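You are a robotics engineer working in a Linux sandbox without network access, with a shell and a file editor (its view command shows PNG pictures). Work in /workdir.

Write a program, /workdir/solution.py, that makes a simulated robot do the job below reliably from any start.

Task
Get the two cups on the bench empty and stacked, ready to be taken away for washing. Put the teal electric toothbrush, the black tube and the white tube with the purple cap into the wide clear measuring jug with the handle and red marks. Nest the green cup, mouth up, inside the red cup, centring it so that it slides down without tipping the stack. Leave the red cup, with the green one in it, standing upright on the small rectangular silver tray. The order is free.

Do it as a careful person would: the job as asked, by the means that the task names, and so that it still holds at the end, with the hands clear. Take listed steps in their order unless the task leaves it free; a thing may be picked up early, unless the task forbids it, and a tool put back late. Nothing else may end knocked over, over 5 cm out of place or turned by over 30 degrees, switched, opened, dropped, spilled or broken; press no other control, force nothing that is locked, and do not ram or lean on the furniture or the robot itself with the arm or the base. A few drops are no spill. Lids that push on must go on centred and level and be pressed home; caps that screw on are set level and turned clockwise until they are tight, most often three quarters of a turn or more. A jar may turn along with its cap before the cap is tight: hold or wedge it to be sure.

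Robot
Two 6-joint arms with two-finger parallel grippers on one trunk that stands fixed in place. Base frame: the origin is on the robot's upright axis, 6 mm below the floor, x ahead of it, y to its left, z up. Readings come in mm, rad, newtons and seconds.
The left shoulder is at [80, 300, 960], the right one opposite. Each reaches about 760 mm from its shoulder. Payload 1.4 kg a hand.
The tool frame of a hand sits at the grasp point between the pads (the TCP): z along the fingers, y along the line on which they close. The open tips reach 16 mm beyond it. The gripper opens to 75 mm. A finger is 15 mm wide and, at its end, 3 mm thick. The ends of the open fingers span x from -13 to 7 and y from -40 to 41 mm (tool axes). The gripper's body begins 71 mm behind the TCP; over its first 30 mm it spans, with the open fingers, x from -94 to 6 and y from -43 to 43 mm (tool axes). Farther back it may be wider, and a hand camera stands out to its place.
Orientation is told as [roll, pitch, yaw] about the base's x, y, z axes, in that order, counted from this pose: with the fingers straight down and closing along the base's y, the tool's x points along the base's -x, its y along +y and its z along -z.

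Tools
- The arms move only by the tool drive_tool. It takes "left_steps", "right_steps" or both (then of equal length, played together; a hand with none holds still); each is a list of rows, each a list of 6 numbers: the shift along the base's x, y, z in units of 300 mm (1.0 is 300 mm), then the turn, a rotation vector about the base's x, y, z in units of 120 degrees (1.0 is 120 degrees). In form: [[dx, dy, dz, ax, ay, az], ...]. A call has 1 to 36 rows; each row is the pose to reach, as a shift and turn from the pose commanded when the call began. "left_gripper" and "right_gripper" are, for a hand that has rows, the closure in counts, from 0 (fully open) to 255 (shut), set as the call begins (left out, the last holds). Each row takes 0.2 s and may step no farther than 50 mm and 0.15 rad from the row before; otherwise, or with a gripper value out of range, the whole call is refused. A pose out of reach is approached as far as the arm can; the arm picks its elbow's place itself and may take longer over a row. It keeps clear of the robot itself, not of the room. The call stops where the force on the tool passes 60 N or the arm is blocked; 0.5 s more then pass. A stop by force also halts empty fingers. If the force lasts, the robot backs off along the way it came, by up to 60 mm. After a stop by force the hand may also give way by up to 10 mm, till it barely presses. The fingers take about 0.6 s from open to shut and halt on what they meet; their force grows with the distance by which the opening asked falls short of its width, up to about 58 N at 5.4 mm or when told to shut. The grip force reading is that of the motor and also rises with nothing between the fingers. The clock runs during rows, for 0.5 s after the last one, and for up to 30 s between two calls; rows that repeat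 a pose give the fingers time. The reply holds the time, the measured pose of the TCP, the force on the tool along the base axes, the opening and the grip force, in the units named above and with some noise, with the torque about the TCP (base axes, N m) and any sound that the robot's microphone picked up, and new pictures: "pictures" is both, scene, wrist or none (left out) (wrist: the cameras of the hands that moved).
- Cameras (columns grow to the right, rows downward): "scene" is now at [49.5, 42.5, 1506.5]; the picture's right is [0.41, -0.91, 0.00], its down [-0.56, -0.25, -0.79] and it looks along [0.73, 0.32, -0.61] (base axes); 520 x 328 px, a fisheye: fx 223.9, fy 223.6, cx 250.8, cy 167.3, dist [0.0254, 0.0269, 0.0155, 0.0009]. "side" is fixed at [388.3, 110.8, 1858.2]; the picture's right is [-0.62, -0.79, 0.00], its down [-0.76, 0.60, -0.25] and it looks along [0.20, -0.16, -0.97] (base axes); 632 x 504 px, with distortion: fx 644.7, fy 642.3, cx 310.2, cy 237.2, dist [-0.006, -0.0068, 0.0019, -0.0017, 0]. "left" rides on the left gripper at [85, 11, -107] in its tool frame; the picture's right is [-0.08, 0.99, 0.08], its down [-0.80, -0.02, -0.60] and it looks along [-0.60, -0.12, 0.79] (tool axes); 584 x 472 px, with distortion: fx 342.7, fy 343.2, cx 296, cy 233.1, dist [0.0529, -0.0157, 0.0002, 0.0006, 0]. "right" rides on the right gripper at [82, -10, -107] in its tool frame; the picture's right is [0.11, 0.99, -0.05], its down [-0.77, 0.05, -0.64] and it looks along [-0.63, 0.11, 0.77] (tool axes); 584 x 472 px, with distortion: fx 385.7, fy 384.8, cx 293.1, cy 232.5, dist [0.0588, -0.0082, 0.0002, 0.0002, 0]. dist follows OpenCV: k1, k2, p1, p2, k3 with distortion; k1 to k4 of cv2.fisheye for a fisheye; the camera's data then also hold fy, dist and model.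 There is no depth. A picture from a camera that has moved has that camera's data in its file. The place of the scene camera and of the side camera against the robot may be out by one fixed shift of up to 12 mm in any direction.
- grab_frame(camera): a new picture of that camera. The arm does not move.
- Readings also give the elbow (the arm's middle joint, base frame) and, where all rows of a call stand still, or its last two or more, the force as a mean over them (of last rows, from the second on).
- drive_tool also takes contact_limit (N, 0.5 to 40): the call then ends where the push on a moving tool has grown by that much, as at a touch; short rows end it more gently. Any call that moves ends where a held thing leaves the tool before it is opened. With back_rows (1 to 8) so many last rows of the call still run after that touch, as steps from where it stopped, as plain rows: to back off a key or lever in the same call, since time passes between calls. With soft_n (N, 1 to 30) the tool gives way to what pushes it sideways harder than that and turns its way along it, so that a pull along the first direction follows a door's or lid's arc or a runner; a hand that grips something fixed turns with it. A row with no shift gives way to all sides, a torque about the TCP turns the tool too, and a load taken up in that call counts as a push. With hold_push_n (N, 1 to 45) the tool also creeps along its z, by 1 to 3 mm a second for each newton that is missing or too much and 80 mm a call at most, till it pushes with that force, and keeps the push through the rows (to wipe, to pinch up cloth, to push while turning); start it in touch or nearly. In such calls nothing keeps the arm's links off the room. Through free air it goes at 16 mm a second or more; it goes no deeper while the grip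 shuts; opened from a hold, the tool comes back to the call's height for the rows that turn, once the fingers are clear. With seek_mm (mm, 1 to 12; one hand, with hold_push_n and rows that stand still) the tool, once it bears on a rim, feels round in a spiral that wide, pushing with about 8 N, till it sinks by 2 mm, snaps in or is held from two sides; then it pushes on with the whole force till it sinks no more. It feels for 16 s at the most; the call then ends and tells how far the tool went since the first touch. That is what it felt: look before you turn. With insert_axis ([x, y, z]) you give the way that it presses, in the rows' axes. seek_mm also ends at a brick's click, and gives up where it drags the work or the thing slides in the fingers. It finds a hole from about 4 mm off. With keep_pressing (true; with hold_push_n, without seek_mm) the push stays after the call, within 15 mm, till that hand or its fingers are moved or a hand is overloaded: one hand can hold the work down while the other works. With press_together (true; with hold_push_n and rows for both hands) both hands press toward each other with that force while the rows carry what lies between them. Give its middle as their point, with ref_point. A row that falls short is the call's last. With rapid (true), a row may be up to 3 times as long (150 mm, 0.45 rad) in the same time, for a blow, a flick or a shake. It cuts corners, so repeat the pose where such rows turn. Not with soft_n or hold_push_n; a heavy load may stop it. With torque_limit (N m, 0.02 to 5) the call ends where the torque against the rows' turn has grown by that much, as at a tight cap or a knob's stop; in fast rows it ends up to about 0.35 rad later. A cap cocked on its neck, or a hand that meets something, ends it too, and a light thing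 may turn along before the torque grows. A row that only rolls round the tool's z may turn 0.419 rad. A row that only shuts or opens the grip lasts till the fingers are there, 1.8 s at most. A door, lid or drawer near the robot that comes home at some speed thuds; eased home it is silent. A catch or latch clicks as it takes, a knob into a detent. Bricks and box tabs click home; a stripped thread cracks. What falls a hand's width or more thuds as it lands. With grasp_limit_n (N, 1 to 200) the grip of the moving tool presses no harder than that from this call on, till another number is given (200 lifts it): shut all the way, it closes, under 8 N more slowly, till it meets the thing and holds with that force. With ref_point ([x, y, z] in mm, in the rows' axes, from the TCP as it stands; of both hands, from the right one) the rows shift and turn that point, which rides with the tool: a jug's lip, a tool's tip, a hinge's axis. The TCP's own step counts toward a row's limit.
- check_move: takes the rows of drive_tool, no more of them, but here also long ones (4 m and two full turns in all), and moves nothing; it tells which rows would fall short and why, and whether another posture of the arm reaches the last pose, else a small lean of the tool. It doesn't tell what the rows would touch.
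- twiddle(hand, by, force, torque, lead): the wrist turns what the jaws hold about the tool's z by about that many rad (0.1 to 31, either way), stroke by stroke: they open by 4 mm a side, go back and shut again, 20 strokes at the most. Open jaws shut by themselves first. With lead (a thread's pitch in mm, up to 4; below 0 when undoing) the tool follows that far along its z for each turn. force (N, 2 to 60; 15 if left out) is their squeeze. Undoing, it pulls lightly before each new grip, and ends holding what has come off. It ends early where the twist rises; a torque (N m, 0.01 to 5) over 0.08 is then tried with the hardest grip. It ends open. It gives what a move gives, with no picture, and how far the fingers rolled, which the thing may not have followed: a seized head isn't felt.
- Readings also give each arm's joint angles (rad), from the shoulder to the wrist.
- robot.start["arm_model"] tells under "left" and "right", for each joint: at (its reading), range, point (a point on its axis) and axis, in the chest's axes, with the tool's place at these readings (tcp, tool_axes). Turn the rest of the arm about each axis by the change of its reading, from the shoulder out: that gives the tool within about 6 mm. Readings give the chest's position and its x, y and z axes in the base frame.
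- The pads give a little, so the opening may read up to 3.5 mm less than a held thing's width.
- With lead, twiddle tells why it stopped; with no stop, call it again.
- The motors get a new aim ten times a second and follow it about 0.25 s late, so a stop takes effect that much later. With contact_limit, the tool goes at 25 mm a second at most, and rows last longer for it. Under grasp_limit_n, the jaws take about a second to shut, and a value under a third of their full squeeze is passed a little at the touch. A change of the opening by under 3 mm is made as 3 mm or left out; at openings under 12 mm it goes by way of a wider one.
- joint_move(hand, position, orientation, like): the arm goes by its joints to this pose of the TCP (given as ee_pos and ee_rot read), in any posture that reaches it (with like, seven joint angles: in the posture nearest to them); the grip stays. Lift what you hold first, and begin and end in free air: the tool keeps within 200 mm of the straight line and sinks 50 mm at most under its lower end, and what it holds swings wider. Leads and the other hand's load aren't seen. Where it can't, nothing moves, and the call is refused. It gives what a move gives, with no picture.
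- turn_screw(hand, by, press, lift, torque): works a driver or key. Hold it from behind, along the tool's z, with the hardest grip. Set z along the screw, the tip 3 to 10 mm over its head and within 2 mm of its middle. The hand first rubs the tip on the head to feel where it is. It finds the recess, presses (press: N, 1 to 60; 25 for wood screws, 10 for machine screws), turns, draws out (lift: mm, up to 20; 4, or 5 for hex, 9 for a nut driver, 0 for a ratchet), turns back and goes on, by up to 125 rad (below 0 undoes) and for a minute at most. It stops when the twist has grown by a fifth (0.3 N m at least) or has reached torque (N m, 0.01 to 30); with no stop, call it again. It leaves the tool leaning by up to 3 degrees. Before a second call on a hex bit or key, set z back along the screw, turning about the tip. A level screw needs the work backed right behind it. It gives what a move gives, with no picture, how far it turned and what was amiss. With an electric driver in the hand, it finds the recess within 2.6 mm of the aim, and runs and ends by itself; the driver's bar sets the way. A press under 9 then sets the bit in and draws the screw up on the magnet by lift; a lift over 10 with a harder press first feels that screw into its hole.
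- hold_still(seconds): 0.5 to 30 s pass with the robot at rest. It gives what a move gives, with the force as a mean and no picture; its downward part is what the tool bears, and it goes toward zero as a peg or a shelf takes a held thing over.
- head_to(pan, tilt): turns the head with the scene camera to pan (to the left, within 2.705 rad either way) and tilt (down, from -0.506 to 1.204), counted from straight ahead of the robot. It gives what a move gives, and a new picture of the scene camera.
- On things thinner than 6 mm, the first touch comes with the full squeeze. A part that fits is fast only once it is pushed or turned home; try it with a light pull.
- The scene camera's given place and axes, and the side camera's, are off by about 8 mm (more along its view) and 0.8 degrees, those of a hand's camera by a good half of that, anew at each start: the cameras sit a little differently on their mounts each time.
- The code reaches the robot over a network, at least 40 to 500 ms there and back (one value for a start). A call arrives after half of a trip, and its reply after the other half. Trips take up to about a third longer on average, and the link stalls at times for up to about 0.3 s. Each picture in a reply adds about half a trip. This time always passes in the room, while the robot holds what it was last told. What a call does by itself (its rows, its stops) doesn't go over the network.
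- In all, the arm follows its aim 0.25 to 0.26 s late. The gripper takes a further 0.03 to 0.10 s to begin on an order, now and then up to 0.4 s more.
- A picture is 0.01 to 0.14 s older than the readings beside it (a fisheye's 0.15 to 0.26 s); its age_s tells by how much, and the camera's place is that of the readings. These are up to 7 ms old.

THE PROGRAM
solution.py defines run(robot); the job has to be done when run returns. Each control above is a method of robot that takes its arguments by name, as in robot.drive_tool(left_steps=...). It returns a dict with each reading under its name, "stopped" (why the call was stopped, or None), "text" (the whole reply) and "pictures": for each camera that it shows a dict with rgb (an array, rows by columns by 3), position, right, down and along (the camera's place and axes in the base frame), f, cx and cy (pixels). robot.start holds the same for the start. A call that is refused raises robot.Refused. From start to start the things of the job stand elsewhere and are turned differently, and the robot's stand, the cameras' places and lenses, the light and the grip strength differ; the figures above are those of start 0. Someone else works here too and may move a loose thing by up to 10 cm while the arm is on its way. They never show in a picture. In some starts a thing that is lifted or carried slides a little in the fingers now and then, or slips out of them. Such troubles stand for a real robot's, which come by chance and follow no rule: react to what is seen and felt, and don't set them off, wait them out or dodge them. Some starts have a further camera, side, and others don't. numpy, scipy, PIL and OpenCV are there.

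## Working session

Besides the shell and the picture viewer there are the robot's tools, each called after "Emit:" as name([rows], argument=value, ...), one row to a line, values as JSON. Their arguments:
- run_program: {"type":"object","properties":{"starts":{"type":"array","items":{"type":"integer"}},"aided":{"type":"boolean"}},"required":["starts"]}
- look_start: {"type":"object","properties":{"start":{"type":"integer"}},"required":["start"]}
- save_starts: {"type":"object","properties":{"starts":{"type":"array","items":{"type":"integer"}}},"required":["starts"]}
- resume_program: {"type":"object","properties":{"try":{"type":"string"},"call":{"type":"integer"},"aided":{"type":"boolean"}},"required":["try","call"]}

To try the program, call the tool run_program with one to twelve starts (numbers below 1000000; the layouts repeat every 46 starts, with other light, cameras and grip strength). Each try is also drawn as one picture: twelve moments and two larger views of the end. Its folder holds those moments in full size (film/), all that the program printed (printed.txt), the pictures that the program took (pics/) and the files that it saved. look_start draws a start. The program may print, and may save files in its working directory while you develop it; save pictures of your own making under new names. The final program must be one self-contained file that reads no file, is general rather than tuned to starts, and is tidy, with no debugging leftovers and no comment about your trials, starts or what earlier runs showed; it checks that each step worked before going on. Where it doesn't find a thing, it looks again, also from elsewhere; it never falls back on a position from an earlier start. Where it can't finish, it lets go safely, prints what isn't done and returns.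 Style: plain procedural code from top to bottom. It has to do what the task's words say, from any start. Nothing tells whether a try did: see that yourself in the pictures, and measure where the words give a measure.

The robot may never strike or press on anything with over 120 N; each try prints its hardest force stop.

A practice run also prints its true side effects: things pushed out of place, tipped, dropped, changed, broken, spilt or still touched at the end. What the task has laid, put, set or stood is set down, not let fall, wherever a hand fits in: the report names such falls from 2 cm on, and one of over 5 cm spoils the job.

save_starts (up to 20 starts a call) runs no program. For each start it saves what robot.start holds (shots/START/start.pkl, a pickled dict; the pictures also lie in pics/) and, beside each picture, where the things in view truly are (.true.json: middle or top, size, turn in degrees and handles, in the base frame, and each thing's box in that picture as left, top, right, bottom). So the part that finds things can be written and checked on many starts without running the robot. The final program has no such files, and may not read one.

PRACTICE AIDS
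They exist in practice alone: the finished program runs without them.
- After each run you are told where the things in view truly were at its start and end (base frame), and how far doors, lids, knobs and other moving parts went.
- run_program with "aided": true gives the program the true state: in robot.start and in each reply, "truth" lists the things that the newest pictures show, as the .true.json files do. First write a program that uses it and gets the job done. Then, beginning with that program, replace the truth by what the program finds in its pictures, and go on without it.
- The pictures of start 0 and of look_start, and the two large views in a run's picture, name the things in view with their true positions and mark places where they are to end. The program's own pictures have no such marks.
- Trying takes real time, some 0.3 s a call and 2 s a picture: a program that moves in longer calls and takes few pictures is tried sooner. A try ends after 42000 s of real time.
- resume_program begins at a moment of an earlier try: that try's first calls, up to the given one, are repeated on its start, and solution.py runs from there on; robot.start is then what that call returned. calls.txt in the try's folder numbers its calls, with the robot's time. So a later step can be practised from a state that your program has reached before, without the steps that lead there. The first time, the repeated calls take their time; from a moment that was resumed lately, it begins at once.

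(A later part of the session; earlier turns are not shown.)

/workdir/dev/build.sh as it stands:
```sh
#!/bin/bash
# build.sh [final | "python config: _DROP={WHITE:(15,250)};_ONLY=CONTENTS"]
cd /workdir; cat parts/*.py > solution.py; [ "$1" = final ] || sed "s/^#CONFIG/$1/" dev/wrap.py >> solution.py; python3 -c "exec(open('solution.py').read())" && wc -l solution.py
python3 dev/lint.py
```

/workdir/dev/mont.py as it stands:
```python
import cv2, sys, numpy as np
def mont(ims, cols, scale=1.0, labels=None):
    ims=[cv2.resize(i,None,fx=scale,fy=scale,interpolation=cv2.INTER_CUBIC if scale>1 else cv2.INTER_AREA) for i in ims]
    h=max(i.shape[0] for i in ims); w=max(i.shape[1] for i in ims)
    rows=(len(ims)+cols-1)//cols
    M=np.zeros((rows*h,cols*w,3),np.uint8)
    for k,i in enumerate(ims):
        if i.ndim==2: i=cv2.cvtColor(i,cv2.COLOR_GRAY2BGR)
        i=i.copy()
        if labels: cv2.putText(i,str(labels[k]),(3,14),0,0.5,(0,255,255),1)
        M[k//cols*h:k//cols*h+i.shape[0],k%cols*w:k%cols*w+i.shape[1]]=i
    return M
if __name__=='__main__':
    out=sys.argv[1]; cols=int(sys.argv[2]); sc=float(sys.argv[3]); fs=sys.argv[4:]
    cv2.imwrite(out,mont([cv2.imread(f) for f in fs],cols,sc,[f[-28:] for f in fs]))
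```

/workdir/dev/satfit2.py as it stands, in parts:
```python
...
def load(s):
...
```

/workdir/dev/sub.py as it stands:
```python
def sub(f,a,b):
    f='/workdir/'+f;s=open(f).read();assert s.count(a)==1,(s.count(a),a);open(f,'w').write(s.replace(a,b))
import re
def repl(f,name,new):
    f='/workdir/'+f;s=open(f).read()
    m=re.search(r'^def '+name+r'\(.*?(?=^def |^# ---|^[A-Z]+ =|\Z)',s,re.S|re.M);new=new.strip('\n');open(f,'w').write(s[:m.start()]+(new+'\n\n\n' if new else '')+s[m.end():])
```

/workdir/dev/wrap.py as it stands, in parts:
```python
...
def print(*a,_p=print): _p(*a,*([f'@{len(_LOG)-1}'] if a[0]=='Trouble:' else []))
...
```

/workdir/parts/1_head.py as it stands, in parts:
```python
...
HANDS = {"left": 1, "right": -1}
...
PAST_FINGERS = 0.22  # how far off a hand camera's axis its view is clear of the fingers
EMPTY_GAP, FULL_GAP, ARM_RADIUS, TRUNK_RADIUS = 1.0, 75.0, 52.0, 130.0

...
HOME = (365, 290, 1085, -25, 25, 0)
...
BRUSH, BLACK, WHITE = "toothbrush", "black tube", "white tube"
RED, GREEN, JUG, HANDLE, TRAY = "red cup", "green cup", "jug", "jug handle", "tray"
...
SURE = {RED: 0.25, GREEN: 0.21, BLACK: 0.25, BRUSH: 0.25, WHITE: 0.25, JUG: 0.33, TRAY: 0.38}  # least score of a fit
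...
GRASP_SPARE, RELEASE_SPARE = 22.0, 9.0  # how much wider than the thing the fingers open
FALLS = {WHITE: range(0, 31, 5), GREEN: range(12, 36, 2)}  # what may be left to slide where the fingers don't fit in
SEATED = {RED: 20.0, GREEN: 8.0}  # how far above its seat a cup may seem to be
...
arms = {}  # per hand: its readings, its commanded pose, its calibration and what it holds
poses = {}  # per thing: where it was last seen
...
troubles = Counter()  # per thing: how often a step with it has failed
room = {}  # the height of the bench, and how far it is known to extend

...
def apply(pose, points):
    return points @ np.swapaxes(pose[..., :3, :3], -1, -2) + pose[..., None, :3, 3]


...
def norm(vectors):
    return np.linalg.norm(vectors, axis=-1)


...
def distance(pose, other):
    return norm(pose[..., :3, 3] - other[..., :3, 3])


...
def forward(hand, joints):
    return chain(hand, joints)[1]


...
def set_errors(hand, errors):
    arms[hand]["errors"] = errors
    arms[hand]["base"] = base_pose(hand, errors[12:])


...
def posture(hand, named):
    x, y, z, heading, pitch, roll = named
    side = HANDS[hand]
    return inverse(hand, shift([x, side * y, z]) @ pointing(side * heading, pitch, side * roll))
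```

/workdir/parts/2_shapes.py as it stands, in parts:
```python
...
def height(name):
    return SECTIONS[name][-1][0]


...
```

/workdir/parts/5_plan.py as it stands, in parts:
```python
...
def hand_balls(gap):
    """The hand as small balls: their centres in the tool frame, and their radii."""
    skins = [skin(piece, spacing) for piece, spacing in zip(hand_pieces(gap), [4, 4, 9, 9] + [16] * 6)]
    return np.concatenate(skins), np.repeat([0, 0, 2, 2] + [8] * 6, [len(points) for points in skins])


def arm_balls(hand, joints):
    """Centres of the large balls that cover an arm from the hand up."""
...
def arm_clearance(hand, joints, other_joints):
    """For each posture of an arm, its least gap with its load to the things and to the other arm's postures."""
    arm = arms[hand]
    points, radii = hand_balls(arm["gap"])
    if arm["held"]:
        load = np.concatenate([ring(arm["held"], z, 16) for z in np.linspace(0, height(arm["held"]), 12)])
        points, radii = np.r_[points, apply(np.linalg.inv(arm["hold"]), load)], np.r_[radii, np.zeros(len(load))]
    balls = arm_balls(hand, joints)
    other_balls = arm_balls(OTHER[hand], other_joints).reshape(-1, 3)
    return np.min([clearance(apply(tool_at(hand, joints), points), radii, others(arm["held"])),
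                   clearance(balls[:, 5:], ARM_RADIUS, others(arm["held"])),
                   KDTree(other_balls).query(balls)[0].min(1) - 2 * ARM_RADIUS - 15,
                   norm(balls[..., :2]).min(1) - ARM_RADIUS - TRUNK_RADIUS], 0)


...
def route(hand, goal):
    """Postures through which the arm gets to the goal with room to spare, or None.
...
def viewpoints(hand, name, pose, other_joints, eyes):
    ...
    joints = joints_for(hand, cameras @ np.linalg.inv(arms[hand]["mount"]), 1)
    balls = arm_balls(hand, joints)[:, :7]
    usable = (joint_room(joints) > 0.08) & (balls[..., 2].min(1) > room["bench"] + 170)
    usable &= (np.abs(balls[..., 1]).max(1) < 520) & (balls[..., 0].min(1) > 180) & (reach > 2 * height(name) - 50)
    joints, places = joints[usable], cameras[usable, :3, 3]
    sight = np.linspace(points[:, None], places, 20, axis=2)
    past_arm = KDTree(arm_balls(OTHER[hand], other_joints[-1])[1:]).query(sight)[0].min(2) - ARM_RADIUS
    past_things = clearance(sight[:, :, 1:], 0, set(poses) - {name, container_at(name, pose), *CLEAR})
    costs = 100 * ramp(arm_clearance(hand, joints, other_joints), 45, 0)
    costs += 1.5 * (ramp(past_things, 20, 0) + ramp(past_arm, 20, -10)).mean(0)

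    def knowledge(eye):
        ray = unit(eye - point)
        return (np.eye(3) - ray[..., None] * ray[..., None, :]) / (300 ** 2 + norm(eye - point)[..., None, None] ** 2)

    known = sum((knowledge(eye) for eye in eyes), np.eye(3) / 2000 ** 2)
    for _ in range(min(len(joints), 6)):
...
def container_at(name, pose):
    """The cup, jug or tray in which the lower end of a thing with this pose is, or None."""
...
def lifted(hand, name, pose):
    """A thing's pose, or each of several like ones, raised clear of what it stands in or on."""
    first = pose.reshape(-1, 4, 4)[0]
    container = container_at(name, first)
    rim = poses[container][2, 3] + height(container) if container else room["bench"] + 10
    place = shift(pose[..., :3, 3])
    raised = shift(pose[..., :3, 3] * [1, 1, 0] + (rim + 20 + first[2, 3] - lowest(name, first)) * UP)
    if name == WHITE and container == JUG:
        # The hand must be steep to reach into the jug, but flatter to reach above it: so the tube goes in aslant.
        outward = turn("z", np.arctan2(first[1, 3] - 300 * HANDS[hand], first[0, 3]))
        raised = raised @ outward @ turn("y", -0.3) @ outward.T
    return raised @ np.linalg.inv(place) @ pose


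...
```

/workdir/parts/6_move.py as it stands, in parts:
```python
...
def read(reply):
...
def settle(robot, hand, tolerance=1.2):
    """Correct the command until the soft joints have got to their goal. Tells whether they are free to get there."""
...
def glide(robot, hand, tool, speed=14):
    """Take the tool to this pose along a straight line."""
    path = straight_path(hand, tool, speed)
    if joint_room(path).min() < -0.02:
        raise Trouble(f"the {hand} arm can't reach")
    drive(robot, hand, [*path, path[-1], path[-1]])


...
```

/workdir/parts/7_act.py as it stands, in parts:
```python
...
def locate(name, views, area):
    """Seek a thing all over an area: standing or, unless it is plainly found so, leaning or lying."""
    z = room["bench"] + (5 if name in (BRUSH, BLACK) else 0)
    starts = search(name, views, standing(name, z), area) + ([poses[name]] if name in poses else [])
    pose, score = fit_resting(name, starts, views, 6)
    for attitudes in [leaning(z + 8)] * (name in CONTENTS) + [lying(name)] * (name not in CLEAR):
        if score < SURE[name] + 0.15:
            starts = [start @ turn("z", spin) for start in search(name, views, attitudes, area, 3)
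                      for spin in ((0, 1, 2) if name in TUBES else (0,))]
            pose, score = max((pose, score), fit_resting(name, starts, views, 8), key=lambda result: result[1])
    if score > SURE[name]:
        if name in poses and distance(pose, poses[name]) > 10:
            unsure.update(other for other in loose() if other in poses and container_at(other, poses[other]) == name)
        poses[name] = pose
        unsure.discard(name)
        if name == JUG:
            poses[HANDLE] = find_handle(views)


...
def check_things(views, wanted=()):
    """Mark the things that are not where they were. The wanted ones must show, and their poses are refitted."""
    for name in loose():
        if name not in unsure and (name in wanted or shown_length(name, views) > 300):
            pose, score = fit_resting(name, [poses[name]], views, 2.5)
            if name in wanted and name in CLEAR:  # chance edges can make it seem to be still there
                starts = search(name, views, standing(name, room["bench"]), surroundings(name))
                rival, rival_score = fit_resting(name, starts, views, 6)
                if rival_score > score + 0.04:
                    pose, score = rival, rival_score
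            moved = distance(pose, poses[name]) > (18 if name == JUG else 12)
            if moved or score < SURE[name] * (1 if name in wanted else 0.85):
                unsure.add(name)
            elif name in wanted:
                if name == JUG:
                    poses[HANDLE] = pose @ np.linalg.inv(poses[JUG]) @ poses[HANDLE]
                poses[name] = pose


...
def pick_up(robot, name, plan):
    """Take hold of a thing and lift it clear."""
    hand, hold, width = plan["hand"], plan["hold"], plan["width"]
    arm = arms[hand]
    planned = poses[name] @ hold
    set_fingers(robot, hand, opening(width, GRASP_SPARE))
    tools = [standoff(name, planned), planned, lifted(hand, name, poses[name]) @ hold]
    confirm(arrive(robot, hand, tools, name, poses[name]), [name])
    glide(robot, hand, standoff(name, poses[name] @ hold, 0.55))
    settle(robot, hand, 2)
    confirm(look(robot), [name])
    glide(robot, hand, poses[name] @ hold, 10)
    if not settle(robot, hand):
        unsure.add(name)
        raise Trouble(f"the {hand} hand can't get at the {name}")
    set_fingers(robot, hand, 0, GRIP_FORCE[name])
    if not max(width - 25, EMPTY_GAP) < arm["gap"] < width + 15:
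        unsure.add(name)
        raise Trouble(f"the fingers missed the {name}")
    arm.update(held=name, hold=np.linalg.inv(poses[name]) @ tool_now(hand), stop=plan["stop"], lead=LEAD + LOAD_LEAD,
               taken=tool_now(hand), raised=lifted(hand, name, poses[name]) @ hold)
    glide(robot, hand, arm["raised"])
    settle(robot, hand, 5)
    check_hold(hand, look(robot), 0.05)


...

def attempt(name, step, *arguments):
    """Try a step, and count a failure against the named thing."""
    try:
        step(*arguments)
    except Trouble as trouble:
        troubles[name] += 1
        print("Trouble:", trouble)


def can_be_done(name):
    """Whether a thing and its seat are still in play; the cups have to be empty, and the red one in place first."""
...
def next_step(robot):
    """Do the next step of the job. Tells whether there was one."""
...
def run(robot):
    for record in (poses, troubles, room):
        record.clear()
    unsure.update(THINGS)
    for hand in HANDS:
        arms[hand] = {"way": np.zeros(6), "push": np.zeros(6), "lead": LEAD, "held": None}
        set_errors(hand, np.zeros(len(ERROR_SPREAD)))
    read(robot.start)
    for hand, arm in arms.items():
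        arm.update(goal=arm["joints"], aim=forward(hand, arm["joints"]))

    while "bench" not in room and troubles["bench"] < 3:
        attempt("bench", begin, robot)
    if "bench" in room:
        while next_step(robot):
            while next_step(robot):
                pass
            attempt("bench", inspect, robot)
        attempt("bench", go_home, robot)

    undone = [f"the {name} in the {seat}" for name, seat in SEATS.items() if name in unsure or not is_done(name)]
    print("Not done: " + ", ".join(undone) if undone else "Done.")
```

```bash
cd /workdir && cat > /tmp/t2.py <<'E'
exec(open('/workdir/dev/off.py').read())
import re
for p in sorted(glob.glob('/workdir/runs/0[123]*/trace.txt')):
    s=open(p).read()
    if 'would meet' not in s: continue
    L=pickle.load(open(p[:-9]+'log.pkl','rb'))
    for i,(m,kw,r) in enumerate(L):
        if 'would meet' in r['text']:
            for h in HANDS: arms[h]={'held':None,'way':np.zeros(6)};set_errors(h,np.zeros(18))
            read(r)
            a,b=(arm_balls(h,arms[h]['joints']) for h in HANDS);d=norm(a[:,None]-b);k=np.unravel_index(d.argmin(),d.shape)
            print(p.split('/')[3],i,[l for l in r['text'].split('\n') if 'would meet' in l][0][40:260],d.min().round()-2*ARM_RADIUS-15,k,a[k[0]],b[k[1]])
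            A,B=(np.concatenate([apply(forward(h,arms[h]['joints']),hand_balls(75)[0])]) for h in HANDS);print('  hand-hand',KDTree(A).query(B)[0].min(),'hand-arm',KDTree(A).query(b[5:])[0].min(),KDTree(B).query(a[5:])[0].min(),np.degrees([arms[h]['joints'] for h in HANDS]))
E
python3 /tmp/t2.py
```

```text
020_start10 336 r as the arm can: row 36 (row 36: the arm would meet the other arm; short by 3.0 mm and 0.017 rad) 39.0 (np.int64(7), np.int64(1)) [ 324.2   61.7 1174.6] [ 409.9  -33.8 1266.1]
  hand-hand 62.06190749058014 hand-arm 181.93317473222314 95.78445747157947 [[-41.9  19.2  92.1  26.9 -23.1 -86.3]
 [ 38.7  18.   47.7  59.9  17.8 -83.3]]
020_start10 339 r as the arm can: row 1 (row 1: the arm would meet the other arm; short by 3.0 mm and 0.017 rad) 39.0 (np.int64(7), np.int64(1)) [ 324.2   61.8 1174.6] [ 409.9  -33.7 1266.1]
  hand-hand 62.151161947991845 hand-arm 181.6876751556639 95.78093606314825 [[-41.8  19.1  92.2  26.9 -23.1 -86.8]
 [ 38.7  18.   47.6  59.9  17.8 -83.3]]
020_start10 342 r as the arm can: row 2 (row 2: the arm would meet the other arm; short by 6.0 mm and 0.017 rad) 39.0 (np.int64(7), np.int64(1)) [ 324.9   63.  1175.1] [ 409.9  -33.8 1266.1]
  hand-hand 61.59431955963785 hand-arm 181.41856358542853 95.66260123064637 [[-41.6  19.1  92.1  26.5 -23.1 -86.1]
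 [ 38.7  18.   47.7  59.9  17.8 -83.3]]
020_start22 322 r as the arm can: row 26 (row 26: the arm would meet the other arm; short by 10.0 mm and 0.105 rad) 22.0 (np.int64(0), np.int64(4)) [ 384.3  226.6 1153.5] [ 391.2  110.1 1074.7]
  hand-hand 53.08424219697197 hand-arm 102.35764384730287 244.7954121061481 [[  9.    1.8  83.5  66.1  57.   -4.7]
 [ 52.8  40.   68.6  18.7  31.4 -40.6]]
030_start26 297 r as the arm can: row 25 (row 25: the arm would meet the other arm; short by 8.0 mm and 0.087 rad) 32.0 (np.int64(5), np.int64(1)) [ 376.2   70.1 1059.1] [ 427.5   10.8 1187.7]
  hand-hand 47.13771870150624 hand-arm 190.03336224681394 95.91539582144479 [[ -35.9   18.3  112.8  -13.2    5.4  -65.6]
 [  37.8   19.3   65.4   40.3   -1.8 -106.3]]
030_start26 298 r as the arm can: row 1 (row 1: the arm would meet the other arm; short by 5.0 mm and 0.017 rad) 31.0 (np.int64(5), np.int64(1)) [ 375.6   69.5 1059.4] [ 427.5   10.8 1187.7]
  hand-hand 46.79865786001539 hand-arm 189.48771372667187 95.43013882462036 [[ -36.1   18.2  112.8  -13.1    5.3  -65.6]
 [  37.8   19.3   65.4   40.3   -1.8 -106.3]]
```

```bash
cd /workdir && cat > /tmp/e.py <<'E'
import sys; sys.path.insert(0,'/workdir/dev')
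from sub import *
sub('parts/5_plan.py','- 2 * ARM_RADIUS - 15,','- 2 * ARM_RADIUS - ARMS_APART,')
sub('parts/5_plan.py','other_joints), 45, 0)','other_joints), 35, 0)')
sub('parts/1_head.py','EMPTY_GAP, FULL_GAP, ARM_RADIUS, TRUNK_RADIUS = 1.0, 75.0, 52.0, 130.0','''EMPTY_GAP, FULL_GAP = 1.0, 75.0
ARM_RADIUS, TRUNK_RADIUS, ARMS_APART = 52.0, 130.0, 42.0''')
sub('parts/1_head.py','''FALLS = {''','''OVER_RIM = {WHITE: 20, BLACK: 20, BRUSH: 20, RED: 24, GREEN: 32}  # how high a thing is carried over a rim
FALLS = {''')
sub('parts/1_head.py','''room = {}  #''','''false_alarms = Counter()  # per thing: how often, since the last grasp, it was missed and then found in its place
room = {}  #''')
sub('parts/5_plan.py','''    rim = poses[container][2, 3] + height(container) if container else room["bench"] + 10
''','''    level = poses[container][2, 3] + height(container) + OVER_RIM[name] if container else room["bench"] + 30
''')
sub('parts/5_plan.py','(rim + 20 + first[2, 3]','(level + first[2, 3]')
sub('parts/7_act.py','''container_at(other, poses[other]) == name)
        poses[name] = pose
''','''container_at(other, poses[other]) == name)
        elif name in poses:
            false_alarms[name] += 1
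        poses[name] = pose
''')
sub('parts/7_act.py','''                if rival_score > score + 0.04:
''','''                if rival_score > score + 0.12 or rival_score > score + 0.04 and distance(rival, pose) > 20:
''')
sub('parts/7_act.py','''            if moved or score < SURE[name] * (1 if name in wanted else 0.85):
''','''            if moved or score < SURE[name] * 0.85 ** (min(false_alarms[name], 3) + (name not in wanted)):
''')
sub('parts/7_act.py','''    glide(robot, hand, arm["raised"])
    settle(robot, hand, 5)
''','''    false_alarms.clear()
    glide(robot, hand, arm["raised"])
    settle(robot, hand, 5)
''')
sub('parts/7_act.py','(poses, troubles, room):','(poses, troubles, false_alarms, room):')
repl('parts/7_act.py','attempt','''def attempt(name, step, *arguments):
    """Try a step, and count a failure against the named thing. Tells whether it worked."""
    try:
        step(*arguments)
    except Trouble as trouble:
        troubles[name] += 1
        print("Trouble:", trouble)
        return False
    return True
''')
repl('parts/7_act.py','go_home','''def finish(robot):
    """Inspect the work, and take both hands clear. Each gets two turns, since one may be in the other's way."""
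    for _ in range(3):
        inspected = attempt("bench", inspect, robot)
        for hand in (*HANDS, *HANDS):
            postures = route(hand, posture(hand, HOME))
            if postures is not None:
                attempt(hand, swing, robot, hand, postures)
        if inspected:
            break
''')
sub('parts/7_act.py','''    if "bench" in room:
        while next_step(robot):
            while next_step(robot):
                pass
            attempt("bench", inspect, robot)
        attempt("bench", go_home, robot)
''','''    while "bench" in room and next_step(robot):
        while next_step(robot):
            pass
        finish(robot)
''')
E
python3 /tmp/e.py; dev/build.sh; cat dev/plan_test.py | head -40; time python3 dev/plan_test.py "[30]"
```

```text
1738 solution.py
undefined [] unused ['build_edges'] long []
exec(open('/workdir/dev/off.py').read())
from tab import truth
def desc(hand,T):
    z=T[:3,2];return f"h{np.degrees(np.arctan2(z[1],z[0])):.0f}p{np.degrees(np.arccos(-z[2])):.0f}"
def setup(s):
    poses.clear();poses.update(true_poses(truth(s)));room['bench']=poses[RED][2,3];room['feet']=np.concatenate([apply(poses[n],ring(n,0,8))[:,:2] for n in others(HANDLE)]);room['front']=room['feet'][:,0].min()
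    for h in HANDS: arms[h]=dict(joints=posture(h,HOME),way=np.zeros(6),errors=np.zeros(15),gap=75,held=None);set_errors(h,np.zeros(18))
def play(verbose=True):
    o=[];ok=True
    for step in range(10):
        todo=[n for n in CONTENTS+CUPS if not is_done(n)][:1]
        if not todo: break
        n,p=min([(n,plan_move(n)) for n in todo],key=lambda a:a[1]['cost']+4*(a[0]==BRUSH))
        if not np.isfinite(p['cost']): o.append(n+' FAIL');ok=False;break
        t=best_place(n,p['hand'],p['hold'],p['width'],*(p['stop'] or goals(n)))[1].copy()
        g=poses[n]@p['hold'];pts,r=hand_balls(opening(p['width'],GRASP_SPARE));c1=clearance(apply(g,pts),r,others(n))
        pts,r=hand_balls(opening(p['width'],RELEASE_SPARE));c2=clearance(apply(t@p['hold'],pts),r,others(n))
        z=room['bench'] if p['stop'] else room['bench']+{RED:3,GREEN:8}.get(n,5)
        o.append(f"{n[:3]}:{p['hand'][0].upper()}{'*' if p['stop'] else ''} {p['cost']:.0f} w{p['width']:.0f} {desc(0,g)} {c1:.0f}/{c2:.0f}"+(f" f{t[2,3]-z:.0f}" if t[2,3]-z>.5 else ''));t[2,3]=z;poses[n]=t
        if p['stop']: o[-1]+=f" at {t[:2,3]} "+str(min((round(norm(np.subtract(x['centre'][:2],t[:2,3]))-max(x['size'][:2])/2),k) for k,x in truth(s).items() if k not in TN.values() and 'toothbrush' not in k and 'centre' in x and 'size' in x))
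    return o
if __name__=='__main__':
  for s in eval(sys.argv[1]):
    t0=time.time();setup(s);print(s,' | '.join(play()),f'{time.time()-t0:.0f}s',flush=True)
30 whi:R 9 w47 h81p45 42/4 f5 | too:R 3 w8 h6p85 50/16 | bla:R 5 w55 h10p80 16/12 | red:R* 17 w6 h35p50 24/50 at [ 520. -120.] (296, 'lipstick') | red:L 8 w7 h-47p60 45/50 | gre:L 24 w6 h-4p65 34/3 f20 27s
real	0m27.662s
user	0m35.794s
sys	0m1.917s
```

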